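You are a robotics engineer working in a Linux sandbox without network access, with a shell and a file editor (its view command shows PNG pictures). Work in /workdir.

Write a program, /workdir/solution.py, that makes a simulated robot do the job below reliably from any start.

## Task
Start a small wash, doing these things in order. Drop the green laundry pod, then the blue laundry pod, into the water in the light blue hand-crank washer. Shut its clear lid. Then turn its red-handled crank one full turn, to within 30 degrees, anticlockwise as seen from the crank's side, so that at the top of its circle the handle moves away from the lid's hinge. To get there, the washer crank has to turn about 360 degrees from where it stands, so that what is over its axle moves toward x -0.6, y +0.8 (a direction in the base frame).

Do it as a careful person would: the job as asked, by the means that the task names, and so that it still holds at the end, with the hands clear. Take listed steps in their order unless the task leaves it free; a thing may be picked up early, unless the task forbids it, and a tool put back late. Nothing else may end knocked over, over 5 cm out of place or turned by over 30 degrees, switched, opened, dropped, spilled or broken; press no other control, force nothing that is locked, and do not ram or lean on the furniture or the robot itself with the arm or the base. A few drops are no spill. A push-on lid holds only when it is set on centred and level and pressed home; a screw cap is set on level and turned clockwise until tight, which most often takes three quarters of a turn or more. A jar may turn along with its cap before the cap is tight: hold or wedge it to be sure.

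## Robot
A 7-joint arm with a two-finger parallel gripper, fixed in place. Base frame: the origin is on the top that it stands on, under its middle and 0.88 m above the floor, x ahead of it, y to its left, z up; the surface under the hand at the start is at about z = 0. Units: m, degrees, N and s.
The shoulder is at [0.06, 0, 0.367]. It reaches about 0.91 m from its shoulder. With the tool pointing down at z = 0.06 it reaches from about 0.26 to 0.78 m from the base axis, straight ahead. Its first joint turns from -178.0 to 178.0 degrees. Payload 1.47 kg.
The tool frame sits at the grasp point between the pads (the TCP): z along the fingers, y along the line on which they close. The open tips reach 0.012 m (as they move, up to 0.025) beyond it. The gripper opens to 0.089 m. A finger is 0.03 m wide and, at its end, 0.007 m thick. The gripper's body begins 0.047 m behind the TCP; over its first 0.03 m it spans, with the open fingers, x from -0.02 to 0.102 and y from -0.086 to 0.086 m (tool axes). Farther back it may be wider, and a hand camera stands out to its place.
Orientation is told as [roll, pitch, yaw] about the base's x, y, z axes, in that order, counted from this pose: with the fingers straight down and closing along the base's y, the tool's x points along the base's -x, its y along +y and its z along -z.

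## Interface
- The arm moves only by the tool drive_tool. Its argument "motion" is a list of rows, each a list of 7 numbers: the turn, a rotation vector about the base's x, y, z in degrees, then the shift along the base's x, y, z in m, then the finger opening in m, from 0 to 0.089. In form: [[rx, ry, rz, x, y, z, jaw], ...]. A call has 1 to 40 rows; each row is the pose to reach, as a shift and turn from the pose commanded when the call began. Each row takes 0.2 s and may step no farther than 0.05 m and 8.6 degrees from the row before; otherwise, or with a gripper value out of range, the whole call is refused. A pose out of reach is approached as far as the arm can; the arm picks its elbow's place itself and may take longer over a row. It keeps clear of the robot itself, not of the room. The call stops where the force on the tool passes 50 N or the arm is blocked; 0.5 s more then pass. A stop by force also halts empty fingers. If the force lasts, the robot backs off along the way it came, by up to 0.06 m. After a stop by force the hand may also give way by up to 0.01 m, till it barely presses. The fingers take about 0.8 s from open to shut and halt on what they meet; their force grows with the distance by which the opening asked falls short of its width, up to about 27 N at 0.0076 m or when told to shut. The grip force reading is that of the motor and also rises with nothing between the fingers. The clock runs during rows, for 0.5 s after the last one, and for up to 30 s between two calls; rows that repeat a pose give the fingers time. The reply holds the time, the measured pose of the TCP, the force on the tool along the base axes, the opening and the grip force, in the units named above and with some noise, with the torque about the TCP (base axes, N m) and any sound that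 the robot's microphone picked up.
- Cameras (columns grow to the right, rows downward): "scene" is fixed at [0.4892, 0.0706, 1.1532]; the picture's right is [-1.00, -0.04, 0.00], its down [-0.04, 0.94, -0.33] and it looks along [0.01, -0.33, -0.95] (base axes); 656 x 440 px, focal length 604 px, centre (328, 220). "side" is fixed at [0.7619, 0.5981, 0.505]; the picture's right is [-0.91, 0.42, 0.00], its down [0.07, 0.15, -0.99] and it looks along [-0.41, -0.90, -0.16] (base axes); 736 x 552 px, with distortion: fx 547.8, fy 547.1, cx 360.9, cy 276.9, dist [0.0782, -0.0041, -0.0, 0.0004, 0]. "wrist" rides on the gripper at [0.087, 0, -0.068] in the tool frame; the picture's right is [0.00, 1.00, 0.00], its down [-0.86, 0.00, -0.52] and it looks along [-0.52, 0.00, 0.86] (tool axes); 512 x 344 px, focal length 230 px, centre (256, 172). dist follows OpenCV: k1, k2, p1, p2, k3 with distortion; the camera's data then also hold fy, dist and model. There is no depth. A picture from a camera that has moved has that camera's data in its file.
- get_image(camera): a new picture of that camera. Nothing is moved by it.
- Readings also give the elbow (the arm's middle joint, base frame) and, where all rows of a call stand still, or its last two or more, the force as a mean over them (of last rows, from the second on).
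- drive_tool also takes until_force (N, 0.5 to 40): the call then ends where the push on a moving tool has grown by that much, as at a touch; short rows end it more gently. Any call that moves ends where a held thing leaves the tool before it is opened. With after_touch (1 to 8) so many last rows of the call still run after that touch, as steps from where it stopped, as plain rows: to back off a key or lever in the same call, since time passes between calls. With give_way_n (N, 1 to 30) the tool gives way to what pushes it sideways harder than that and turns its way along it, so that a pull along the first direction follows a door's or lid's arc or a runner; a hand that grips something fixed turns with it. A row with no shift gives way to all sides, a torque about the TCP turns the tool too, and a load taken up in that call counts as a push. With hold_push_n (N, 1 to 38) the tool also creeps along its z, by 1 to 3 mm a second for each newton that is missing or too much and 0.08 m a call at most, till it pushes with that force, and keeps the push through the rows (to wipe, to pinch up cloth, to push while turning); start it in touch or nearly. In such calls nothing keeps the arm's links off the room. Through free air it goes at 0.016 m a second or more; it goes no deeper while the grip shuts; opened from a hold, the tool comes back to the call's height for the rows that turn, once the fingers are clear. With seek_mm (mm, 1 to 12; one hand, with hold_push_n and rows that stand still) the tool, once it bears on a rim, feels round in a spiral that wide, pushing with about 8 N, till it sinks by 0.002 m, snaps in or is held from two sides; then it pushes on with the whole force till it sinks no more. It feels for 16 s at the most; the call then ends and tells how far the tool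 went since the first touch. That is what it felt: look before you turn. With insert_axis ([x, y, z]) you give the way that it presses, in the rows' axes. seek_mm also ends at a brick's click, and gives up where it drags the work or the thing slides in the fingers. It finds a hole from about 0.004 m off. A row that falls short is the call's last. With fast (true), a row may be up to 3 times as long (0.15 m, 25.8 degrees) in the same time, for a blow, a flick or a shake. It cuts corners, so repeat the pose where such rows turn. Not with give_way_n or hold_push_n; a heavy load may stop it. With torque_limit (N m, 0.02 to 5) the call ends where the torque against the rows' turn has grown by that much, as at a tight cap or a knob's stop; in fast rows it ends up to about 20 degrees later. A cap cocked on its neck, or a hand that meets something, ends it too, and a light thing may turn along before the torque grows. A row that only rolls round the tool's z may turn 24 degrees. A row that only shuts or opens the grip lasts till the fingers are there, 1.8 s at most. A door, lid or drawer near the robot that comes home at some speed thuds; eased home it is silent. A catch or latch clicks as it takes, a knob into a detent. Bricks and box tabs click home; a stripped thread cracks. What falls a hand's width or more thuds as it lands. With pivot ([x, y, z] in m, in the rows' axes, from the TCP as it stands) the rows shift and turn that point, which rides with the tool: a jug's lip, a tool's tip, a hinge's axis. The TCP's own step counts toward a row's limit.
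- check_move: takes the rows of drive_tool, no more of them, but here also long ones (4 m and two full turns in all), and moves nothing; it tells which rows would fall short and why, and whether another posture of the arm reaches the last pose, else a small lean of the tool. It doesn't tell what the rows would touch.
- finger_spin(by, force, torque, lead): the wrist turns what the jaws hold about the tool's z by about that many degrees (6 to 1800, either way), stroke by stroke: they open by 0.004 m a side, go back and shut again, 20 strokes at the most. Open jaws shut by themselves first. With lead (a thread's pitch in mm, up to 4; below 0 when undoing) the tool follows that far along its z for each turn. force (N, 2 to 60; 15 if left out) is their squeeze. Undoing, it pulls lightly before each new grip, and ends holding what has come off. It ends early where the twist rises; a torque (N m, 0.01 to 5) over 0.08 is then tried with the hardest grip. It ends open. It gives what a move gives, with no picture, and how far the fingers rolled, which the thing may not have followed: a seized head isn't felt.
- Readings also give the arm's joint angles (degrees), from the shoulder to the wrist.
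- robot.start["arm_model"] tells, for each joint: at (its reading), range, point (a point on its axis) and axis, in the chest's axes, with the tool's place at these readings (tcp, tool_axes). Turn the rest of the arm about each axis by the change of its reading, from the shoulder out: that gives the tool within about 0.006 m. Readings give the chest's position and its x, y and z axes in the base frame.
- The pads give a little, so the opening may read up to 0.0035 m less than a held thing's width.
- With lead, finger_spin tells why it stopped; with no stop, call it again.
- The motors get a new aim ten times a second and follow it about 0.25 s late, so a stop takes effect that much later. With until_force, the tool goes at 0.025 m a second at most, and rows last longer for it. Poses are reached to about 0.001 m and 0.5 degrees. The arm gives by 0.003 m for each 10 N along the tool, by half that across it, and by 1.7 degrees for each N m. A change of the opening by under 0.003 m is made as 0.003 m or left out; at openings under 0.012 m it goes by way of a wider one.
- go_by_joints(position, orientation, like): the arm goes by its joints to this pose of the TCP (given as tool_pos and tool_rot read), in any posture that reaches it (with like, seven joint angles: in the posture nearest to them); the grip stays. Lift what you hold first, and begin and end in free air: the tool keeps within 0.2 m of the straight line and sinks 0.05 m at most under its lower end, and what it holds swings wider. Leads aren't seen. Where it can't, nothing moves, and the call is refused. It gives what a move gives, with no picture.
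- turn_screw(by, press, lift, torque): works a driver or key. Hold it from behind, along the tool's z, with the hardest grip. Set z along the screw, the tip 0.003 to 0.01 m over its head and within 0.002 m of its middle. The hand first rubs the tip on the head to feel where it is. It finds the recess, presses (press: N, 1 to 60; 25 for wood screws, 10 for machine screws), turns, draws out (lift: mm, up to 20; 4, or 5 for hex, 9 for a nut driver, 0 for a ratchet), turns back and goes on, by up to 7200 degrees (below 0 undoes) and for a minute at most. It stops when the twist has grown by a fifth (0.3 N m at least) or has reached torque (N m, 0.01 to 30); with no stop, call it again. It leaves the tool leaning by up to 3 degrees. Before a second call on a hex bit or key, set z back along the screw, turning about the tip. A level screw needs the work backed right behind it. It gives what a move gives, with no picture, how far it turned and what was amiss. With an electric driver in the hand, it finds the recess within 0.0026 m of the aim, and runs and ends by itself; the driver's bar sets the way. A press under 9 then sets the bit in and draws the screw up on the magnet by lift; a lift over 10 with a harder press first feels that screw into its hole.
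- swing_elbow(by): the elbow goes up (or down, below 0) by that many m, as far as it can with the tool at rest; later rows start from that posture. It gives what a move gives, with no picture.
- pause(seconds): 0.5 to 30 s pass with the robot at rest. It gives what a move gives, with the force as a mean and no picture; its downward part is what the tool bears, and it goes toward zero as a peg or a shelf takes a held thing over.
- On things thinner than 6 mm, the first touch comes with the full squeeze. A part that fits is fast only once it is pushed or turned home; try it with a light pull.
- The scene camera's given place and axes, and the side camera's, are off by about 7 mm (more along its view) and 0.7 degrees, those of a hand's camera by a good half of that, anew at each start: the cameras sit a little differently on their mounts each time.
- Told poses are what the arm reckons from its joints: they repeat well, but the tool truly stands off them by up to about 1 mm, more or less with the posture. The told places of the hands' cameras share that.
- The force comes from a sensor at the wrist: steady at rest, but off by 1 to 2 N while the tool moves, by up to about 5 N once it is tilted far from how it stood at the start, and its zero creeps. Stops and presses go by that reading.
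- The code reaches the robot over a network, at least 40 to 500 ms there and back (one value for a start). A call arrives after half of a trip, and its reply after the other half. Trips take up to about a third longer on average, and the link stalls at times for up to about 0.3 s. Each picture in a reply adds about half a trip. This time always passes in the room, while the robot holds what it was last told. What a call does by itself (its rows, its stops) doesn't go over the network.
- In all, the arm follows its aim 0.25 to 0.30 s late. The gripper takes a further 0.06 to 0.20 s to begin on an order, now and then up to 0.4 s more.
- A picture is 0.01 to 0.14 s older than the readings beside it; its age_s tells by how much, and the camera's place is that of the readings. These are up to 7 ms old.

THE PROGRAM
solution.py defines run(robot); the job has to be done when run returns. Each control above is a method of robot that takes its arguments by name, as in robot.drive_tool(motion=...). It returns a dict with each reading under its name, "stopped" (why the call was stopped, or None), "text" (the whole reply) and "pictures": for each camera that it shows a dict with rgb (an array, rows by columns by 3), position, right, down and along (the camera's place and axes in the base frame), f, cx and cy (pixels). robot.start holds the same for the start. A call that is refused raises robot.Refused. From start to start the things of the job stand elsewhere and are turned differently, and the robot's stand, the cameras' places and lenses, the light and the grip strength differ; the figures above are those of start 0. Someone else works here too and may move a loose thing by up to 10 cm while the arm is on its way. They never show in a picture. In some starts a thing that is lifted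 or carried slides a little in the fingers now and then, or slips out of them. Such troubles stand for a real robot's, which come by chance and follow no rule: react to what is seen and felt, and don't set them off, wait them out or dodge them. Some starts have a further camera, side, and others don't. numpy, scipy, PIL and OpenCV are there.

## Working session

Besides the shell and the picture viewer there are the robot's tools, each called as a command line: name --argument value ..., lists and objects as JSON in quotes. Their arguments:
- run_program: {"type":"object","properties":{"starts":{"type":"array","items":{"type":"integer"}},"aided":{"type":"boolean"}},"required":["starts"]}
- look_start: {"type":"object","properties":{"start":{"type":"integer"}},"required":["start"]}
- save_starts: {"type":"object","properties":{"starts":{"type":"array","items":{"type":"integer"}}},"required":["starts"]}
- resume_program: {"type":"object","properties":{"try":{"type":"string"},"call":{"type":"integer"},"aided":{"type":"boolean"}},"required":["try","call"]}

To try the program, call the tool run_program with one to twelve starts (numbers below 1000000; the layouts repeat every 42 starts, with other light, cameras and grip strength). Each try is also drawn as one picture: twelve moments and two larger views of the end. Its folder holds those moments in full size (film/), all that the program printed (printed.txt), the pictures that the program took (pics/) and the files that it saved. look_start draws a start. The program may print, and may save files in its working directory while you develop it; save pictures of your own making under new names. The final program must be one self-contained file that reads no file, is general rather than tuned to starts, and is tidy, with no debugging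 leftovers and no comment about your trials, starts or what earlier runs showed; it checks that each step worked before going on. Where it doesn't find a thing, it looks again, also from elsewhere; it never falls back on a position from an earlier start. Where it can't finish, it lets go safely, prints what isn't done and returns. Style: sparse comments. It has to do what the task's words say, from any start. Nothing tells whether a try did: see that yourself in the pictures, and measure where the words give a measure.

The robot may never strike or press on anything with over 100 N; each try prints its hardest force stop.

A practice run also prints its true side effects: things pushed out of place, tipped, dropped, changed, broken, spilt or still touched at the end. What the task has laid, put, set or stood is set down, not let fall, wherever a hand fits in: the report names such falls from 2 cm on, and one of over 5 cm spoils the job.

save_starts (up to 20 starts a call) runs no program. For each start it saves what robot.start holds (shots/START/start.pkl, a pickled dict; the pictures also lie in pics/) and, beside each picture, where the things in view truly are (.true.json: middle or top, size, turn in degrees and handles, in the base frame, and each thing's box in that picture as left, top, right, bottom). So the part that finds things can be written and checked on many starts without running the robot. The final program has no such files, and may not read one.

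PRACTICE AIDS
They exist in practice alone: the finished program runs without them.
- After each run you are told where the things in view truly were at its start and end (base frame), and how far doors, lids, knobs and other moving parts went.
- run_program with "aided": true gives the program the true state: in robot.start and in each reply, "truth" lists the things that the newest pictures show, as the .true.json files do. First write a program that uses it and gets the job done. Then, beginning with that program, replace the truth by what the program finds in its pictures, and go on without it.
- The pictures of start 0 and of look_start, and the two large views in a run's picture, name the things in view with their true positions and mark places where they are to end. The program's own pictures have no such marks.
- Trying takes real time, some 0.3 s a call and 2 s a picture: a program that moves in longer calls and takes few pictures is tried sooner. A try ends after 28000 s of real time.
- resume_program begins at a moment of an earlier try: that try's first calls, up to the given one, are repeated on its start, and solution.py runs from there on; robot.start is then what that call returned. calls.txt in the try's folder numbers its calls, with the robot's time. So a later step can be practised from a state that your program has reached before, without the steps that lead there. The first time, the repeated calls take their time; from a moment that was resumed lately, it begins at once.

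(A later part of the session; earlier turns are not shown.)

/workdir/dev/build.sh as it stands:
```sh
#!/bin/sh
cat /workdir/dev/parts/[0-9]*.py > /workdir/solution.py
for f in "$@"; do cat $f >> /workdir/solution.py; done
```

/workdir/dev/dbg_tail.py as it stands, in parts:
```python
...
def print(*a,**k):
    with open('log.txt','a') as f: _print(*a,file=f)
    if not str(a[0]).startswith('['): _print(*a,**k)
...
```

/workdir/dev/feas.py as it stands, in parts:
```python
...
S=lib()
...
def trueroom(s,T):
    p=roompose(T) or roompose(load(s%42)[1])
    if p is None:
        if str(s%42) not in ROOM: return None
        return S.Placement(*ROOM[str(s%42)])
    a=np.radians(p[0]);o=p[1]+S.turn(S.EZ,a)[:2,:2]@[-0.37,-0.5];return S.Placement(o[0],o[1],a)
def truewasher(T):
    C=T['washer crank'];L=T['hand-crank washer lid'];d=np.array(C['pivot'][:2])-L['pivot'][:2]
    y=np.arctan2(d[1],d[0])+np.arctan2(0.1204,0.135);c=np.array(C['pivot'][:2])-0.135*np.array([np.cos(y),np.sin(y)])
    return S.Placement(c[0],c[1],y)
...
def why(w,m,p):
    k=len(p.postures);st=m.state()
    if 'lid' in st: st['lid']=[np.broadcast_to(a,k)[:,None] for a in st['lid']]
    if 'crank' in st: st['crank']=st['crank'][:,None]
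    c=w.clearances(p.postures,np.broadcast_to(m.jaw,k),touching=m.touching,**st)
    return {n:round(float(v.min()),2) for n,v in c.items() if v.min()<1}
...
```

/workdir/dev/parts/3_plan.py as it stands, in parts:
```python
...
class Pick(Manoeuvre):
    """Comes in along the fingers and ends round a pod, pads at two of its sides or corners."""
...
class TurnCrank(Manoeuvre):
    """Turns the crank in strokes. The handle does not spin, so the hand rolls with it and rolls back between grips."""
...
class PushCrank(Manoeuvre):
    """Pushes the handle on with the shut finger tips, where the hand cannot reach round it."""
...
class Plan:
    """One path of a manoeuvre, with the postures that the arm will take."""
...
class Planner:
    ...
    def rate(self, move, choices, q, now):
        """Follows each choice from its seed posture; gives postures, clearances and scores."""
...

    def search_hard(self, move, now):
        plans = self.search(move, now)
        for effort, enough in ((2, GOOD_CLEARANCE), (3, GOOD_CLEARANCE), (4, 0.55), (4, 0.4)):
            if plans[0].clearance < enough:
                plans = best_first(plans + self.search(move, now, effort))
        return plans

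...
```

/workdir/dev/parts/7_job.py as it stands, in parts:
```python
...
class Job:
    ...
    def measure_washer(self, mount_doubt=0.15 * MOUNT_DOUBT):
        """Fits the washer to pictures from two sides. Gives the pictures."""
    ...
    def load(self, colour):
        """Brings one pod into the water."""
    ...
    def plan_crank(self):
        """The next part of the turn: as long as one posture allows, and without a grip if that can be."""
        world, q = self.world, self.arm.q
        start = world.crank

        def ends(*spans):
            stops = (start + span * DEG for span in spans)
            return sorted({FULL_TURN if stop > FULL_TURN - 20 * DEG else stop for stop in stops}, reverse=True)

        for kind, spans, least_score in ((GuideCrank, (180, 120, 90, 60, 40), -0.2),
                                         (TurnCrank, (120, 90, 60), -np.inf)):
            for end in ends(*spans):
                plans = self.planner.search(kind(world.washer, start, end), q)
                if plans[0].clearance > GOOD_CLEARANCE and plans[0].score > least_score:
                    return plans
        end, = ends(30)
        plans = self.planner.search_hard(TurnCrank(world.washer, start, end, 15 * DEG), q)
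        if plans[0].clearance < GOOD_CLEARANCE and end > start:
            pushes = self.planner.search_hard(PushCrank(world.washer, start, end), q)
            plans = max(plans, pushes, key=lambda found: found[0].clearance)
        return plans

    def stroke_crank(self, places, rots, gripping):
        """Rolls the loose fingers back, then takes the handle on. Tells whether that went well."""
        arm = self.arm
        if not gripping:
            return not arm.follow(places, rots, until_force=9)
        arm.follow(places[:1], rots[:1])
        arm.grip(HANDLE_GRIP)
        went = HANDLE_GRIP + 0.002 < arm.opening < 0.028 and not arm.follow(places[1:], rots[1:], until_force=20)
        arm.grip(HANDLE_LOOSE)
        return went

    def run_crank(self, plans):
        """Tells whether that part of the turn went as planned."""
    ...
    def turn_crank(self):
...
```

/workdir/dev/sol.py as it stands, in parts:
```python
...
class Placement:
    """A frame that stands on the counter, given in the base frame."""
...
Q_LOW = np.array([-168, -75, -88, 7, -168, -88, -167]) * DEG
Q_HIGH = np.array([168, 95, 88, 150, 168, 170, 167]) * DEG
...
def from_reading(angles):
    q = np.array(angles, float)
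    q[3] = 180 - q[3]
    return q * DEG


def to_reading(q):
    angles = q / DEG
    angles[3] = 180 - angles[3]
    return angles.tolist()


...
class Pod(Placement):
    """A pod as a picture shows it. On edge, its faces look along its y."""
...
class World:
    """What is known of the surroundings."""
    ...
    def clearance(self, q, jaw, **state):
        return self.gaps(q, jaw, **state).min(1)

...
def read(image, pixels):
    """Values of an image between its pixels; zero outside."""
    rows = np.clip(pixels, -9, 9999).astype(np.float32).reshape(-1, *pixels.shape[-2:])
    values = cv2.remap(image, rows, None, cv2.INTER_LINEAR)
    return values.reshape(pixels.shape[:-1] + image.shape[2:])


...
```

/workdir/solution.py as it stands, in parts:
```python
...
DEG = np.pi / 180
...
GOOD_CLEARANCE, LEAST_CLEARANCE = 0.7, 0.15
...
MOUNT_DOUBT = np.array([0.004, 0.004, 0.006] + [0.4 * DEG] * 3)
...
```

View /workdir/runs/074_start1127/film.png

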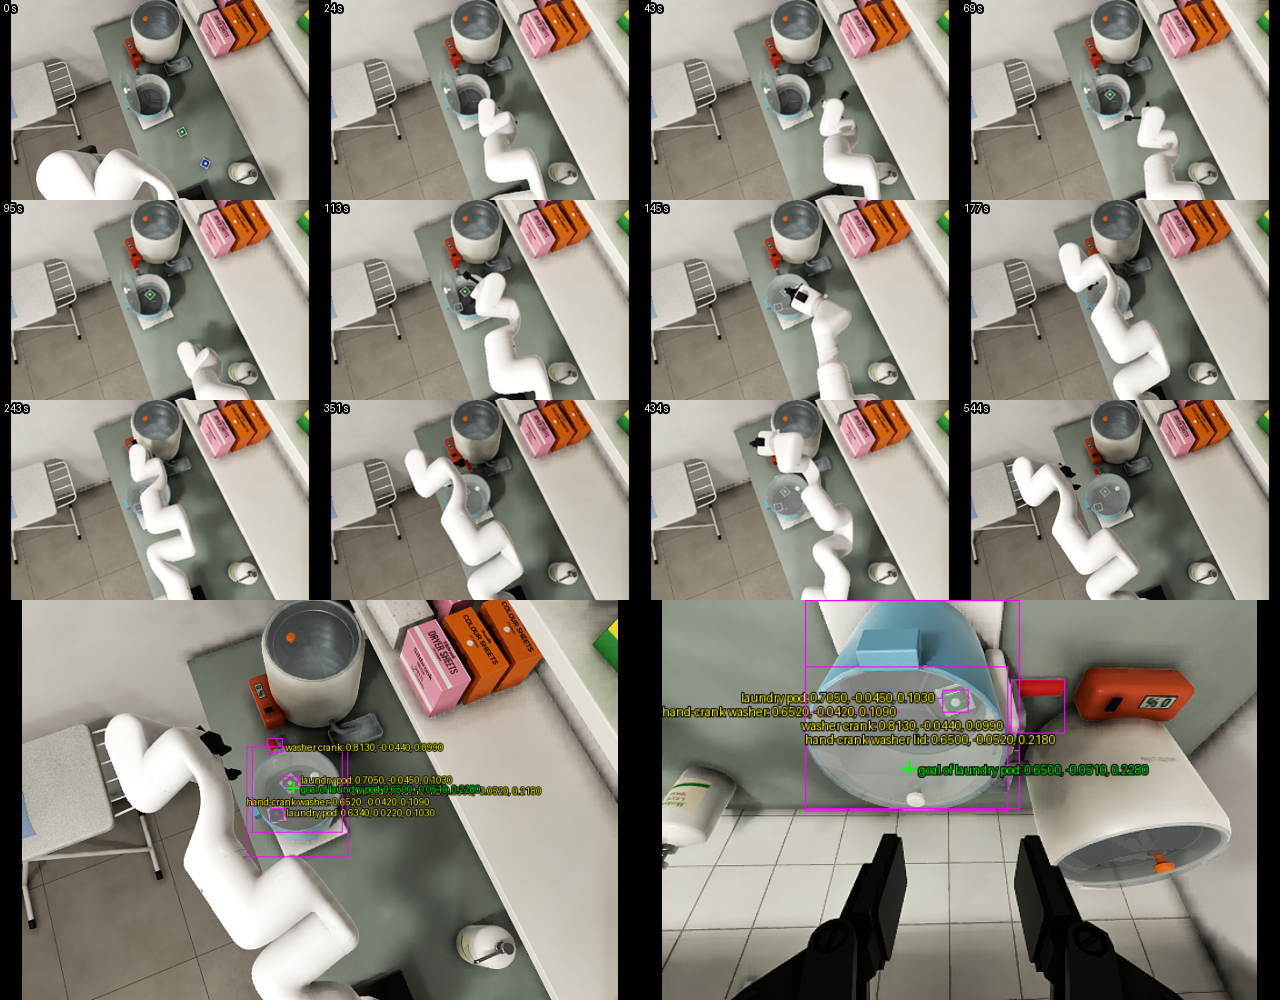

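```bash
cd /workdir/dev; ls -d ../runs/*start* | awk -F_start '{if ($2%42==35) print}'; for r in $(ls -d ../runs/*start* | awk -F_start '{if ($2%42==35) print}'); do [ -f $r/log.txt ] && { echo $r; grep "reach .*Crank\|room\|travel" $r/log.txt | cut -c1-130; }; done
cat > t_35.py <<'E'
from feas import *
d,T=load(35);room=trueroom(35,T);washer=truewasher(T)
print(room.origin,room.yaw,washer.origin,washer.yaw/S.DEG)
q=S.from_reading(d['joint angles'])
w=S.World();w.room=room;w.washer=washer;w.washer_doubt=0.002;w.lid=(0,0)
P=S.Planner(w)
for a,b in [(150,180),(179,209),(179,194),(165,195),(195,225),(210,240)]:
    w.crank=a*S.DEG
    for kind in (S.PushCrank,):
        t=time.time();m=kind(washer,a*S.DEG,b*S.DEG);p=P.search_hard(m,q)[0]
        print(a,b,kind.__name__,'%.2f'%p.clearance,why(w,m,p),(p.choice).round(2),np.round(S.to_reading(p.postures[4])),'t%.0f'%(time.time()-t),flush=True)
E
python3 t_35.py
```

```text
../runs/014_start161
../runs/047_start497
../runs/053_start497
../runs/054_start497
../runs/055_start1043
../runs/074_start1127
../runs/014_start161
[   0   1] room 2 1.00 (-0.4636 -0.5071 0.5)
[   8   2]    go None [12,9,-29,96,-13,107,37] dev 7 room 1.83
[  24   7] room 4 0.86 (-0.4676 -0.5071 0.5)
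[  38   9]    go None [-4,-2,-10,111,-25,99,77] dev 10 room 1.98
[  83  12]    go None [-24,2,7,128,-15,34,35] dev 12 room 1.73
[  85  12]    go None [-27,-1,4,142,-23,39,85] dev 13 room 1.80
[  87  12]    go None [-31,-3,1,156,-30,44,136] dev 20 room 2.20
[  90  13]    go None [-30,0,-1,156,-30,41,138] dev 22 room 1.84
[  91  13]    go None [-30,2,-1,156,-30,40,141] dev 22 room 1.56
[ 192  28] reach TurnCrank 1.25 [37,57,-44,67,-11,50,8] 0-60
[ 246  44] reach TurnCrank 0.71 [4,50,-6,65,-31,44,10] 56-86
[ 326  81] reach PushCrank 1.09 [-13,55,0,56,30,50,54] 85-115
[ 382 113] reach PushCrank 0.98 [-24,64,11,48,34,58,115] 111-141
[ 449 150] reach PushCrank 0.43 [-33,74,9,59,86,66,-91] 142-172
[ 508 191] reach TurnCrank 0.23 [32,82,-31,50,-46,61,36] 177-207
[ 551 196] reach TurnCrank 0.89 [27,75,-13,56,-66,66,44] 206-360
../runs/047_start497
[   0   2] room 2 0.99 (-0.4742 -0.4959 -0.2)
[  25   8] room 4 0.71 (-0.4763 -0.4919 -0.5)
[  60  11]    go None [-12,1,-1,122,13,41,114] dev 17 room 2.16
[  81  13]    go None [-9,1,-19,156,-34,43,139] dev 17 room 1.72
[  83  13]    go None [5,1,-38,158,-39,39,142] dev 33 room 1.50
[  84  13]    go None [-13,0,-17,160,-38,35,146] dev 14 room 1.73
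[  86  13]    go None [2,-1,-29,161,-37,30,151] dev 27 room 1.94
[  87  13]    go None [-10,0,-19,161,-37,32,146] dev 15 room 1.73
[  88  13]    go None [4,1,-36,160,-38,34,142] dev 31 room 1.53
[  91  13]    go None [10,1,-44,160,-40,36,145] dev 11 room 1.47
[  92  13]    go None [10,1,-44,160,-40,36,145] dev 11 room 1.47
[ 198  32] reach GuideCrank 1.15 [7,37,-14,82,13,33,-15] 0-40
[ 253  55] reach TurnCrank 1.34 [-4,45,7,67,-33,50,10] 37-67
[ 305  74] reach TurnCrank 0.70 [5,49,-11,68,-21,40,5] 62-92
[ 368 104] reach PushCrank 1.10 [-34,60,37,57,-18,47,-102] 88-118
[ 437 135] reach PushCrank 0.84 [-21,71,-18,55,98,76,-126] 116-146
[ 507 174] reach PushCrank 0.40 [-34,74,14,57,80,63,-85] 145-175
[ 517 175]    go None [-33,88,14,38,67,67,-69] dev 1 room 0.41
[ 579 226] reach TurnCrank 0.17 [26,81,-16,51,-71,67,44] 177-207
[ 633 242] reach TurnCrank 1.18 [37,81,-35,52,-42,59,37] 207-327
[ 692 247] reach GuideCrank 1.30 [14,56,4,52,-49,70,23] 328-360
../runs/053_start497
[   5   2] room 2 1.03 (-0.4701 -0.4880 -0.2)
[  24   8] room 4 0.87 (-0.4702 -0.4920 -0.2)
[  48  11]    go None [-3,3,-21,155,36,14,38] dev 9 room 1.79
[  78  13]    go None [10,-1,-40,161,-48,31,145] dev 20 room 1.66
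[  80  13]    go None [10,1,-45,161,-42,35,144] dev 23 room 1.43
[  82  13]    go None [10,1,-45,161,-42,35,144] dev 23 room 1.41
[  86  13]    go None [4,1,-27,160,-48,41,11] dev 12 room 1.96
[ 312  37]    go None [-62,5,30,128,26,65,-59] dev 9 room 0.76
[ 314  37]    go None [-80,0,29,147,46,79,-76] dev 18 room 0.91
../runs/054_start497
[   5   2] room 2 1.03 (-0.4701 -0.4880 -0.2)
[  30   9] room 4 0.77 (-0.4763 -0.4879 -0.5)
[  71  12]    go None [-11,1,-10,145,-29,41,113] dev 11 room 2.12
[ 244  39]    go None [-41,-3,10,147,34,67,-110] dev 10 room 1.84
[ 255  39]    go None [-48,-5,11,151,21,40,-17] dev 8 room 1.88
[ 288  42]    go None [-1,2,-16,149,-33,35,120] dev 11 room 2.20
[ 379 108]    go None [-38,4,20,146,-18,40,7] dev 8 room 1.78
[ 475 127]    go None [-13,6,-5,129,-17,43,103] dev 7 room 1.80
../runs/055_start1043
[   0   2] room 2 0.97 (-0.4803 -0.4918 -0.5)
[  16   6] room 4 0.81 (-0.4760 -0.5010 0.0)
[  70  10]    go None [-30,-5,4,149,-17,49,133] dev 6 room 2.01
[  76  11]    go None [-12,-2,-22,158,-34,40,57] dev 15 room 1.74
[  79  11]    go None [5,-1,-40,162,-47,34,-27] dev 30 room 1.67
[  80  11]    go None [-10,-1,-25,162,-47,34,-30] dev 16 room 1.66
[  82  11]    go None [6,-1,-41,163,-48,34,-32] dev 31 room 1.67
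[  84  11]    go None [6,-1,-41,163,-48,34,-32] dev 27 room 1.41
[ 101  12]    go None [25,1,-53,147,-30,39,-34] dev 8 room 1.95
[ 102  12]    go None [10,4,-30,132,-15,44,-38] dev 10 room 1.74
[ 194  28] reach GuideCrank 1.14 [-2,35,-3,84,14,33,-17] 1-41
[ 241  46] reach TurnCrank 1.32 [-9,48,22,65,-53,60,19] 36-66
[ 315  71] reach TurnCrank 0.70 [-2,48,1,67,-29,42,8] 63-93
[ 390 143] reach PushCrank 0.97 [-4,60,-26,52,60,59,53] 91-121
[ 445 214]    go refused [-22,60,21,61,101,95,58] dev 54 room 1.41
[ 461 215] reach PushCrank 0.86 [-22,65,-8,61,89,67,67] 119-149
[ 524 294]    go None [-27,75,0,56,93,69,-88] dev 0 room 0.31
[ 524 294] reach PushCrank 0.29 [-27,75,0,56,93,69,-88] 149-179
[ 534 295]    go None [-26,84,-3,39,87,74,-74] dev 2 room 0.20
[ 538 295]    go None [-29,74,-7,40,87,82,-68] dev 6 room 1.28
[ 588 370] reach TurnCrank 0.35 [29,82,-22,50,-63,65,42] 181-211
[ 641 385] reach TurnCrank 1.26 [22,78,2,50,-80,75,44] 210-330
[ 707 387] reach GuideCrank 1.31 [22,55,-19,53,-24,64,13] 330-360
[-0.47 -0.5   0.  ] 0.0 [ 0.65018735 -0.05110984  0.        ] 3.018905095895141
150 180 PushCrank 0.40 {'room': 0.44, 'washer': 0.4, 'lid': 0.47} [ 3.14  0.84 -0.82  0.19 -0.33  0.01  0.02  0.15 -0.08] [-29.  87.  26.  38.  56.  55. -69.] t25
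179 209 PushCrank 0.22 {'washer': 0.22, 'lid': 0.95, 'handle': 0.22} [-3.14 -1.11 -0.46  0.2  -0.44  0.4   0.17  0.22  0.11] [ 26.  88. -41.  41. -30.  54.  37.] t25
179 194 PushCrank -0.18 {'room': 0.58, 'washer': -0.18, 'lid': -0.14} [ 3.01  0.91 -0.87  0.19 -0.31 -0.3   0.17  0.1   0.02] [-29.  91.  33.  37.  53.  55. -67.] t23
165 195 PushCrank -0.26 {'room': -0.24, 'washer': -0.26, 'lid': -0.06} [ 2.79  0.78 -0.68  0.19 -0.26 -0.29  0.4   0.24 -0.14] [-26.  88.  24.  35.  50.  57. -48.] t26
195 225 PushCrank 0.57 {'washer': 0.58, 'lid': 0.67, 'handle': 0.57} [ 3.01 -0.97 -0.42  0.2  -0.42 -0.44 -0.17  0.25  0.09] [ 13.  82.  -3.  37. -61.  62.  52.] t9
210 240 PushCrank 0.74 {'counter': 0.78, 'washer': 0.84, 'handle': 0.74} [-1.98 -1.11 -0.67  0.19  0.44  0.11 -0.08 -0.03 -0.2 ] [ 19.  83.  -5.  48. -89.  65.   8.] t4
```

```bash
cd /workdir/dev; cat > t_35b.py <<'E'
from feas import *
from multiprocessing import Pool
d,T=load(35);room=trueroom(35,T);washer=truewasher(T)
q=S.from_reading(d['joint angles'])
def job(a):
    name,a,b,seed=a
    w=S.World();w.room=room;w.washer=washer;w.washer_doubt=0.002;w.lid=(0,0);w.crank=a*S.DEG
    P=S.Planner(w);P.rng=np.random.default_rng(seed);t=time.time()
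    if name=='turn': m=S.TurnCrank(washer,a*S.DEG,b*S.DEG,15*S.DEG)
    else:
        m=S.PushCrank(washer,a*S.DEG,b*S.DEG)
        if name=='wide':
            m.low=m.low.copy();m.high=m.high.copy();m.low[4:6]=-50*S.DEG;m.high[4:6]=50*S.DEG
    p=P.search_hard(m,q)[0]
    return f"{a} {b} {name} {p.clearance:.2f} {why(w,m,p)} {(p.choice).round(2)} {np.round(S.to_reading(p.postures[4]))} t{time.time()-t:.0f}"
J=[(n,a,b,s) for n,a,b in [('turn',179,209),('turn',179,197),('wide',179,209),('wide',179,197),('wide',149,179),('wide',160,190)] for s in (1,2)]
with Pool(2) as P:
    for o in P.imap(job,J): print(o,flush=True)
E
OMP_NUM_THREADS=1 OPENBLAS_NUM_THREADS=1 python3 t_35b.py
```

```text
179 209 turn 0.30 {'washer': 0.3, 'lid': 0.93} [ 2.   -0.45  0.19  0.02 -0.09  0.   -1.17  0.05  0.1 ] [ 17.  86. -12.  41. -70.  60.  40.] t41
179 209 turn 0.30 {'washer': 0.3, 'lid': 0.91} [ 1.36 -0.39  0.18  0.02 -0.05 -0.07 -1.08 -0.   -0.01] [ 21.  85. -24.  41. -50.  56.  34.] t45
179 197 turn 0.44 {'counter': 0.73, 'washer': 0.44} [ 1.09 -0.55  0.2   0.02 -0.02  0.01 -1.34  0.09 -0.  ] [ 15.  90.  -7.  38. -88.  63.  43.] t40
179 197 turn 0.37 {'washer': 0.37} [ 1.19 -0.47  0.19  0.02 -0.24 -0.02 -1.27 -0.44 -0.05] [ 18.  89. -16.  37. -69.  61.  39.] t38
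179 209 wide 0.18 {'washer': 0.18, 'lid': 0.18} [ 2.77 -0.64 -0.35  0.2  -0.87 -0.85 -0.09  0.37  0.04] [  8.  79. -11.  35. -25.  51.  41.] t32
179 209 wide 0.61 {'washer': 0.61, 'lid': 0.87} [ 3.06 -1.14 -0.48  0.19 -0.85 -0.87 -0.26  0.44  0.17] [ 21.  86. -30.  37. -38.  57.  49.] t13
179 197 wide 0.48 {'washer': 0.48, 'lid': 0.5} [-3.14 -1.08 -0.41  0.18 -0.87 -0.87  0.    0.23  0.12] [ 12.  85.  -1.  32. -65.  67.  39.] t22
179 197 wide 0.19 {'washer': 0.31, 'lid': 0.19} [ 2.75 -0.6  -0.36  0.21 -0.87 -0.87  0.15  0.02 -0.02] [  8.  81.  -9.  33. -34.  51.  42.] t35
149 179 wide 0.41 {'room': 0.45, 'washer': 0.41, 'lid': 0.53} [ 3.14  0.85 -0.89  0.19 -0.13  0.03  0.03  0.15 -0.01] [-25.  85.  11.  40.  76.  60. -76.] t24
149 179 wide 0.38 {'room': 0.46, 'washer': 0.38, 'lid': 0.38} [ 3.05  0.87 -1.09  0.19  0.36 -0.24  0.11  0.1   0.25] [-30.  85.  20.  46.  75.  56. -83.] t30
160 190 wide -0.04 {'room': 0.37, 'washer': -0.04, 'lid': 0.07} [ 3.14  0.94 -1.07  0.19 -0.14 -0.22  0.03  0.07  0.19] [-25.  88.  10.  40.  86.  63. -84.] t28
160 190 wide -0.03 {'room': 0.47, 'washer': -0.03, 'lid': -0.03} [-3.14  0.86 -1.04  0.19  0.2  -0.3   0.04  0.14  0.21] [-20.  83.  -2.  47.  96.  64. -86.] t24
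```

```bash
cd /workdir/runs; for r in 04[4-9]_* 05[5-7]_* 06[2-6]_*; do [ -f $r/log.txt ] && grep " reach " $r/log.txt | sed 's/^\[[^]]*\] *//' | awk -v r=$r '{s=r; sub(/.*start/,"",s); if ($3<0.5) print "L" s%42, r, $2, $3, $5}'; done | sort -V
```

```text
L12 047_start474 PushCrank 0.32 141-171
L12 055_start1020 TurnCrank 0.43 152-182
L16 047_start478 PushCrank 0.21 134-164
L16 055_start1024 PushCrank 0.29 144-174
L19 047_start481 Pick 0.37 
L19 055_start1027 Pick 0.46 
L21 047_start483 Pick 0.48 
L35 047_start497 PushCrank 0.40 145-175
L35 047_start497 TurnCrank 0.17 177-207
L35 055_start1043 PushCrank 0.29 149-179
L35 055_start1043 TurnCrank 0.35 181-211
L36 044_start456 Pick 0.21 
L36 044_start456 Pick 0.27 
L36 046_start498 Pick 0.47 
L36 047_start540 Pick 0.35 
L36 047_start540 Pick 0.41 
L36 055_start1044 Pick 0.19 
L36 055_start1044 Pick 0.28 
L36 064_start1086 Pick 0.15 
L36 064_start1086 Pick 0.21 
L36 064_start1128 Pick 0.28 
L36 064_start1128 Pick 0.33 
L37 064_start1045 Pick 0.25 
L37 064_start1045 Pick 0.26 
L37 064_start1045 Pick 0.47 
```

```bash
cd /workdir/dev; cp -r parts parts_v6
python3 - <<'E'
p='parts/3_plan.py';s=open(p).read()
s=s.replace('''    def search_hard(self, move, now):
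''','''    def refine(self, plan, now):
        """Gains room in a tight place by stepping along the differences between a plan's best neighbours."""
        move, kept, count = plan.move, 30, 120
        low, high = np.r_[move.low, Q_LOW], np.r_[move.high, Q_HIGH]
        noise = 0.012 * (high - low) * self.rng.normal(size=(count, len(low)))
        noise[0] = noise[:, list(move.whole)] = 0
        genes = np.r_[plan.choice, plan.postures[move.key]] + noise
        for generation in range(50):
            young = np.clip(genes, low, high)
            rated = (young[:, :-7], *self.rate(move, young[:, :-7], young[:, -7:], now))
            if generation:
                rated = [np.concatenate(pair) for pair in zip(rated, elite)]
            elite = choices, postures, clearance, score = [part[np.argsort(-rated[3])[:kept]] for part in rated]
            parent, one, other = np.c_[choices, postures[:, move.key]][self.rng.integers(0, kept, (3, count))]
            genes = parent + self.rng.uniform(0.3, 1.1, (count, 1)) * (one - other)
        return Plan(move, choices[0], postures[0], clearance[0], score[0])

    def search_hard(self, move, now):
''')
open(p,'w').write(s)
E
cat > t_pol.py <<'E'
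from feas import *
from multiprocessing import Pool
def job(a):
    L,name,a,b,seed=a
    d,T=load(L);room=trueroom(L,T);washer=truewasher(T);q=S.from_reading(d['joint angles'])
    w=S.World();w.room=room;w.washer=washer;w.washer_doubt=0.002
    P=S.Planner(w);P.rng=np.random.default_rng(seed);t=time.time()
    if name=='pick':
        w.pods={'p':S.Pod([-0.025,-0.145],20*S.DEG)};m=S.Pick('p',w.pods['p'],bool(a))
    else:
        w.lid=(0,0);w.crank=a*S.DEG
        m=S.TurnCrank(washer,a*S.DEG,b*S.DEG,15*S.DEG) if name=='turn' else S.PushCrank(washer,a*S.DEG,b*S.DEG)
    ps=P.search_hard(m,q);t1=time.time();rs=[P.refine(p,q) for p in ps[:3]]
    return f"L{L} {a} {b} {name} "+' '.join(f'{p.clearance:.2f}>{r.clearance:.2f}' for p,r in zip(ps,rs))+f" {why(w,m,rs[0])} {(rs[0].choice).round(2)} t{t1-t:.0f}+{time.time()-t1:.0f}"
J=[(*c,s) for c in [(35,'turn',179,209),(35,'push',179,209),(35,'push',149,179),(16,'push',140,170),(12,'push',141,171),(36,'pick',0,0),(36,'pick',1,0)] for s in (1,2)]
with Pool(2) as P:
    for o in P.imap(job,J): print(o,flush=True)
E
OMP_NUM_THREADS=1 OPENBLAS_NUM_THREADS=1 python3 t_pol.py
```

```text
L35 179 209 turn 0.30>0.29 0.30>0.30 0.30>0.29 {'washer': 0.29, 'lid': 0.94} [ 2.   -0.46  0.19  0.02 -0.05  0.01 -1.19 -0.    0.02] t42+15
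L35 179 209 turn 0.30>0.31 0.29>0.29 0.24>0.25 {'washer': 0.31, 'lid': 0.91} [ 1.36 -0.39  0.18  0.02 -0.   -0.   -1.08  0.12  0.01] t38+14
L35 179 209 push 0.19>0.25 -0.74>-0.72 0.03>0.07 {'washer': 0.25, 'lid': 0.31, 'handle': 0.4} [ 3.04 -1.16 -0.53  0.2  -0.32 -0.06 -0.16  0.38  0.17] t28+11
L35 179 209 push 0.26>0.31 0.17>0.18 0.23>0.25 {'washer': 0.31, 'lid': 0.53, 'handle': 0.68} [ 3.05 -1.14 -0.51  0.2  -0.43 -0.43 -0.04  0.41  0.2 ] t30+9
L35 149 179 push 0.41>0.44 0.38>0.42 0.32>0.38 {'room': 0.45, 'washer': 0.44, 'lid': 0.47} [-2.64  0.79 -0.7   0.19  0.13 -0.04 -0.47  0.2  -0.2 ] t22+15
L35 149 179 push 0.43>0.45 0.32>0.41 0.32>0.40 {'room': 0.45, 'washer': 0.45, 'lid': 0.45} [ 3.11  0.83 -0.9   0.19 -0.15 -0.04  0.06  0.17 -0.  ] t17+10
L16 140 170 push 0.36>0.43 0.37>0.38 0.30>0.29 {'washer': 0.43, 'lid': 0.89} [ 2.16 -0.74 -0.21  0.21 -0.43 -0.44  0.35  0.24 -0.02] t28+12
L16 140 170 push 0.40>0.47 0.28>0.45 0.38>0.34 {'washer': 0.47, 'lid': 0.55} [ 2.48 -0.93 -0.25  0.21 -0.35 -0.43  0.01  0.43  0.02] t21+10
L12 141 171 push 0.39>0.43 0.38>0.49 0.39>0.42 {'room': 0.44, 'washer': 0.47, 'lid': 0.43, 'knob': 0.55} [ 1.57  0.08 -0.4   0.21  0.13 -0.09  0.05  0.23  0.  ] t31+10
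L12 141 171 push 0.39>0.42 0.41>0.47 0.32>0.41 {'room': 0.73, 'washer': 0.43, 'lid': 0.42, 'knob': 0.73} [ 1.8   0.37 -0.55  0.2  -0.18 -0.25 -0.17 -0.02  0.15] t30+11
L36 0 0 pick 0.33>0.33 0.32>0.33 0.32>0.33 {'stand': 0.33, 'room': 0.33} [ 3.61 -0.31  0.13  0.23 -0.4   0.  ] t26+6
L36 0 0 pick 0.33>0.33 0.33>0.33 0.32>0.33 {'stand': 0.33, 'room': 0.33} [ 3.34 -0.31  0.13  0.23 -0.01  0.  ] t26+8
L36 1 0 pick 0.02>0.02 0.02>0.02 0.00>0.00 {'stand': 0.02, 'room': 0.02} [2.26 0.12 0.17 0.38 0.18 0.01] t27+7
L36 1 0 pick 0.02>0.02 0.00>0.00 0.00>0.01 {'stand': 0.02, 'room': 0.02} [2.12 0.12 0.17 0.38 0.19 0.01] t32+7
```

```bash
cd /workdir/dev; cp parts_v6/3_plan.py parts/3_plan.py
cat > t_short.py <<'E'
from feas import *
from multiprocessing import Pool
def job(a):
    L,a,off=a
    d,T=load(L);room=trueroom(L,T);washer=truewasher(T);q=S.from_reading(d['joint angles'])
    room=S.Placement(room.origin[0]+off[0],room.origin[1]+off[1],room.yaw);washer=S.Placement(washer.origin[0]+off[2],washer.origin[1],washer.yaw)
    w=S.World();w.room=room;w.washer=washer;w.washer_doubt=0.002;w.lid=(0,0);w.crank=a*S.DEG
    P=S.Planner(w);out=f'L{L} {a} {off}';t=time.time()
    for span in (30,16,8):
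        b=a+span
        out+=f' | {span}:'
        for m in (S.TurnCrank(washer,a*S.DEG,b*S.DEG,15*S.DEG),S.PushCrank(washer,a*S.DEG,b*S.DEG)):
            p=P.search_hard(m,q)[0];out+=f' {p.clearance:.2f}'
    return out+f' t{time.time()-t:.0f}'
J=[(35,a,(0,0,0)) for a in (165,171,175,179)]+[(35,a,(-.012,0.005,0.002)) for a in (165,171,175,179)]
with Pool(2) as P:
    for o in P.imap(job,J): print(o,flush=True)
E
OMP_NUM_THREADS=1 OPENBLAS_NUM_THREADS=1 python3 t_short.py > o_short.txt 2>&1; cat o_short.txt
```

```text
Still running in the background as job /tmp/bash_jobs.1000/ed5c95db1e23 (pid 15323).
```

```bash
cd /workdir/dev; cat o_short.txt; cmp ../solution.py final_v6.py && echo "solution = v6"; diff -r parts parts_v6 && echo "parts = v6"
```

```text
L35 165 (0, 0, 0) | 30: -0.24 -0.24 | 16: -0.25 0.32 | 8: -0.11 0.52 t179
L35 171 (0, 0, 0) | 30: -0.04 -0.44 | 16: -0.05 0.12 | 8: 0.14 0.42 t187
L35 175 (0, 0, 0) | 30: 0.13 0.13 | 16: 0.12 -0.06 | 8: 0.29 0.24 t191
L35 179 (0, 0, 0) | 30: 0.29 0.22 | 16: 0.30 -0.24 | 8: 0.44 0.09 t176
L35 165 (-0.012, 0.005, 0.002) | 30: -0.31 -0.32 | 16: -0.32 0.13 | 8: -0.18 0.24 t181
L35 171 (-0.012, 0.005, 0.002) | 30: -0.10 -0.57 | 16: -0.09 0.02 | 8: 0.05 0.14 t171
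L35 175 (-0.012, 0.005, 0.002) | 30: 0.06 -0.59 | 16: 0.07 -0.11 | 8: 0.21 0.07 t167
L35 179 (-0.012, 0.005, 0.002) | 30: 0.22 0.24 | 16: 0.23 -0.31 | 8: 0.37 0.02 t177
solution = v6
parts = v6
```

```bash
cd /workdir/dev; python3 - <<'E'
p='parts/7_job.py';s=open(p).read()
old=s[s.index("        end, = ends(30)\n"):s.index("    def stroke_crank")]
new='''        tight = []
        for end in ends(30, 8):
            tight.append(self.planner.search_hard(TurnCrank(world.washer, start, end, 15 * DEG), q))
            if tight[-1][0].clearance < GOOD_CLEARANCE and end > start:
                tight.append(self.planner.search_hard(PushCrank(world.washer, start, end), q))
            plans = max(tight, key=lambda found: found[0].clearance)
            if plans[0].clearance > 1.2 * LEAST_CLEARANCE:
                break
        return plans

'''
s=s.replace(old,new);open(p,'w').write(s)
E
cat > e20.py <<'E'


def run(robot):
    job = Job(robot); w = job.world
    w.room = Placement(-0.476, -0.497, 0.0); w.washer = Placement(0.6502, -0.0511, 3.0 * DEG)
    w.washer_doubt = 0.004; w.lid = (0.0, 0.0); w.crank = 149 * DEG
    job.measure_washer(MOUNT_DOUBT)
    job.run_crank(job.planner.search_hard(PushCrank(w.washer, w.crank, 170 * DEG), job.arm.q))
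    try:
        job.turn_crank(); print('Done crank')
    except Trouble as t:
        print('Stopped', t)
E
./build.sh; diff final_v6.py ../solution.py; ./build.sh dbg_tail.py e20.py
```

```text
1771,1775c1771,1778
<         end, = ends(30)
<         plans = self.planner.search_hard(TurnCrank(world.washer, start, end, 15 * DEG), q)
<         if plans[0].clearance < GOOD_CLEARANCE and end > start:
<             pushes = self.planner.search_hard(PushCrank(world.washer, start, end), q)
<             plans = max(plans, pushes, key=lambda found: found[0].clearance)
---
>         tight = []
>         for end in ends(30, 8):
>             tight.append(self.planner.search_hard(TurnCrank(world.washer, start, end, 15 * DEG), q))
>             if tight[-1][0].clearance < GOOD_CLEARANCE and end > start:
>                 tight.append(self.planner.search_hard(PushCrank(world.washer, start, end), q))
>             plans = max(tight, key=lambda found: found[0].clearance)
>             if plans[0].clearance > 1.2 * LEAST_CLEARANCE:
>                 break
```

resume_program --try "074_start1127" --call 161

```text
start 1127: the program ran to its end; ended at 854 s after 156 calls; force stops 0; side effects: none; picture: runs/075_start1127/film.png
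truly, at the start (base frame, m): laundry pod middle [0.427, -0.163, 0.009], turned -86.0 degrees; hand-crank washer middle [0.652, -0.042, 0.109], turned 3.0 degrees; laundry pod middle [0.218, -0.214, 0.009], turned 38.0 degrees; hand-crank washer lid middle [0.645, 0.039, 0.333], turned to 74.7 degrees (shut 0.0, open 100.0); washer crank middle [0.813, -0.042, 0.201], turned to -0.0 degrees (shut 0.0, open 360.0)
truly, at the end (base frame, m): laundry pod middle [0.724, -0.031, 0.103], turned 20.0 degrees; hand-crank washer middle [0.652, -0.042, 0.109], turned 3.0 degrees; laundry pod middle [0.592, -0.009, 0.103], turned -178.0 degrees; hand-crank washer lid middle [0.65, -0.052, 0.218], turned to -0.0 degrees (shut 0.0, open 100.0); washer crank middle [0.813, -0.041, 0.201], turned to 358.8 degrees (shut 0.0, open 360.0); salt block middle [0.764, -0.313, 0.62], turned -177.0 degrees; dryer sheet box middle [0.622, -0.305, 0.635], turned -179.0 degrees; spin dryer lid middle [1.01, -0.239, 0.281], turned to -0.0 degrees (shut 0.0, open 100.0); colour sheet box middle [0.622, -0.37, 0.635], turned -178.0 degrees; dryer sheet box middle [0.759, -0.389, 0.635], turned -176.0 degrees; spin dryer power switch middle [0.96, -0.069, 0.076], turned to -0.0 degrees (shut 0.0, open 12.0); spin dryer drum middle [1.01, -0.239, 0.137], turned to -0.0 degrees (shut 0.0, open 360.0)
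truly, parts that move: hand-crank washer lid turns from 0 (shut) to 100 (open) degrees: 74.7 at the start, -0 to 74.7 on the way, -0 at the end; washer crank turns from 0 (shut) to 360 (open) degrees: -0 at the start, -0 to 358.8 on the way, 358.8 at the end; spin dryer lid turns from 0 (shut) to 100 (open) degrees: -0 at the start, -0 to -0 on the way, -0 at the end; spin dryer power switch turns from 0 (shut) to 12 (open) degrees: -0 at the start, -0 to -0 on the way, -0 at the end; top centre laundry drawer slides from 0 (shut) to 420 (open) mm: 0 at the start, 0 to 0 on the way, 0 at the end; detergent dispenser pump slides from 0 (shut) to 14 (open) mm: -0 at the start, -0 to -0 on the way, -0 at the end; middle centre laundry drawer slides from 0 (shut) to 420 (open) mm: 0 at the start, 0 to 0 on the way, 0 at the end; spin dryer drum turns from 0 (shut) to 360 (open) degrees: -0 at the start, -0 to -0 on the way, -0 at the end
Done crank
```

```bash
cd /workdir; grep -v "pods\|tool " runs/075_start1127/log.txt | cut -c1-170 | head -70
```

```text
[   0   1]    ODD taken [-16.2, 38.7, 10.7, 47.9, 7.7, 88.0, -53.0]
[ 444   1] reach LookAtWasher 1.72 [-15,28,12,70,-2,75,13] 
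[ 444   1]   fit 1 (0.6511 -0.0524 3.3) c 148.1 [52 15  6] [0.87 1.   0.67] True 
[ 448   2] reach LookAtWasher 1.72 [0,43,-10,45,4,92,78] 
[ 448   2]   fit 1 (0.6495 -0.0514 2.6) c 150.8 [60 18  7] [0.94 1.   1.  ] True 
[ 448   3]   fit 2 (0.6513 -0.0505 3.1) c 148.8 [112  33  14] [0.9  1.   0.88] True [-1.2 -0.1  2.3 -0.  -0.1 -0. ]
[ 490  26] reach PushCrank 0.42 [-38,75,24,53,56,57,-71] 149-170
[ 512  27] reach LookAtWasher 1.72 [-1,44,0,44,-4,92,-11] 
[ 512  27]   fit 1 (0.6513 -0.0497 2.1) c 170.5 [55 13 13] [0.92 0.93 1.  ] True 
[ 517  28] reach LookAtWasher 1.63 [-7,43,-1,46,4,90,64] 
[ 517  28]   fit 1 (0.6510 -0.0507 2.4) c 170.9 [63 18  8] [0.98 1.   1.  ] True 
[ 517  29]   fit 2 (0.6511 -0.0502 2.6) c 170.0 [117  31  21] [0.94 0.97 1.  ] True [-1.2  0.1  2.4 -0.  -0.1 -0. ]
[ 557 197]    go None [-34,80,7,49,79,65,-83] dev 2 room 0.39
[ 558 197]    go None [-32,82,11,49,80,65,-84] dev 2 room 0.22
[ 560 197]    go None [-31,82,11,49,81,65,-84] dev 2 room 0.28
[ 560 197] reach PushCrank 0.28 [-32,82,13,49,78,64,-84] 170-178
[ 571 200]    go None [-30,84,12,43,74,66,-78] dev 0 room 0.23
[ 572 200]    go None [-30,84,11,43,73,66,-77] dev 1 room 0.19
[ 573 200]    go None [-30,84,11,43,73,66,-77] dev 1 room 0.19
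[ 574 200]    go None [-30,84,11,43,73,66,-77] dev 0 room 0.20
[ 575 200]    go None [-30,83,11,43,73,66,-77] dev 0 room 0.19
[ 576 200]    go None [-30,83,11,43,73,66,-77] dev 0 room 0.19
[ 577 200]    go None [-30,83,11,43,73,66,-77] dev 0 room 0.17
[ 578 200]    go None [-30,83,11,43,73,66,-77] dev 0 room 0.17
[ 580 200]    go None [-30,83,11,43,73,66,-77] dev 0 room 0.18
[ 581 200]    go None [-30,83,11,43,73,66,-76] dev 0 room 0.18
[ 582 200]    go None [-30,83,11,43,73,66,-76] dev 0 room 0.18
[ 583 200]    go None [-30,83,11,43,73,66,-76] dev 1 room 0.20
[ 584 200]    go None [-30,83,11,43,73,66,-76] dev 1 room 0.18
[ 585 200]    go None [-30,83,11,43,73,66,-76] dev 0 room 0.16
[ 586 200]    go None [-30,83,11,43,73,66,-76] dev 0 room 0.16
[ 587 200]    go None [-30,83,11,43,72,66,-76] dev 0 room 0.16
[ 588 200]    go None [-30,83,11,43,72,66,-76] dev 0 room 0.18
[ 589 200]    go None [-30,83,11,43,72,66,-76] dev 0 room 0.18
[ 590 200]    go None [-30,83,11,43,72,66,-76] dev 0 room 0.18
[ 591 200]    go None [-30,83,11,43,72,66,-76] dev 0 room 0.19
[ 592 200]    go None [-30,83,10,43,72,66,-76] dev 0 room 0.17
[ 593 200]    go None [-30,82,10,43,72,66,-76] dev 0 room 0.17
[ 594 200]    go None [-30,82,10,43,72,66,-76] dev 0 room 0.17
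[ 596 200]    go None [-30,82,10,43,72,66,-75] dev 1 room 0.17
[ 597 200]    go None [-30,82,10,43,72,66,-75] dev 1 room 0.18
[ 598 200]    go None [-29,82,10,43,72,66,-75] dev 1 room 0.20
[ 599 200]    go None [-29,82,10,43,72,66,-75] dev 1 room 0.21
[ 600 200]    go None [-29,82,10,43,72,66,-75] dev 1 room 0.21
[ 601 200]    go None [-29,82,10,43,72,66,-75] dev 0 room 0.19
[ 602 200]    go None [-29,82,10,43,72,66,-75] dev 0 room 0.20
[ 603 200]    go None [-29,82,10,43,72,66,-75] dev 0 room 0.20
[ 604 200]    go None [-29,82,10,43,71,66,-75] dev 0 room 0.22
[ 605 200]    go None [-29,82,10,43,71,66,-75] dev 0 room 0.22
[ 606 200]    go None [-29,82,10,43,71,66,-75] dev 0 room 0.22
[ 616 200] reach LookAtWasher 1.72 [2,44,-15,44,13,90,-15] 
[ 616 200]   fit 1 (0.6507 -0.0495 2.4) c 177.1 [54 18 14] [0.9 1.  1. ] True 
[ 620 201] reach LookAtWasher 1.72 [14,45,-11,47,-16,88,50] 
[ 620 201]   fit 1 (0.6513 -0.0497 2.2) c 177.6 [57 18  9] [1. 1. 1.] True 
[ 620 202]   fit 2 (0.6510 -0.0498 2.3) c 177.3 [110  36  23] [0.94 1.   1.  ] True [-1.   0.1  2.  -0.  -0.1 -0. ]
[ 656 374] reach TurnCrank 0.27 [22,82,-7,52,-87,70,48] 177-185
[ 663 375]   grip 0.0232 18.3 F [-0.1, 0.7, 0.6] crank 177
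[ 674 375] reach LookAtWasher 1.72 [8,43,-8,46,-6,90,1] 
[ 674 375]   fit 1 (0.6510 -0.0494 2.0) c 184.7 [52 18 13] [0.9 1.  1. ] True 
[ 679 376] reach LookAtWasher 1.72 [16,42,-12,50,-11,91,-102] 
[ 679 376]   fit 1 (0.6511 -0.0494 1.2) c 186.3 [60 18  5] [0.83 1.   0.83] True 
[ 679 377]   fit 2 (0.6511 -0.0494 1.7) c 185.4 [116  36  18] [0.89 1.   0.95] True [-0.9  0.1  2.  -0.  -0.1 -0. ]
[ 716 460] reach TurnCrank 0.39 [31,82,-28,50,-51,62,39] 185-215
[ 723 460]   grip 0.0232 17.8 F [3.7, 1.5, 0.3] crank 185
[ 730 460]   grip 0.0239 18.3 F [2.7, 0.8, 0.2] crank 200
[ 744 460] reach LookAtWasher 1.72 [20,17,-13,92,-20,61,31] 
[ 744 461]   fit 1 (0.6510 -0.0496 2.1) c 214.5 [58 18  6] [0.98 1.   1.  ] True 
[ 751 461] reach LookAtWasher 1.72 [-10,42,16,49,-12,90,-85] 
[ 751 461]   fit 1 (0.6510 -0.0500 1.6) c 214.8 [62 18  7] [0.91 1.   1.  ] True 
[ 751 462]   fit 2 (0.6512 -0.0498 1.7) c 215.3 [119  36  13] [0.94 1.   1.  ] True [-0.8 -0.2  1.7 -0.  -0.1 -0. ]
```

```bash
cd /workdir/dev; ./build.sh; cp ../solution.py final_v7.py; python3 -c "import ast;ast.parse(open('/workdir/solution.py').read())"; awk 'length>120' ../solution.py | wc -l; grep -c "_log\|_wrap" ../solution.py
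```

```text
0
0
```

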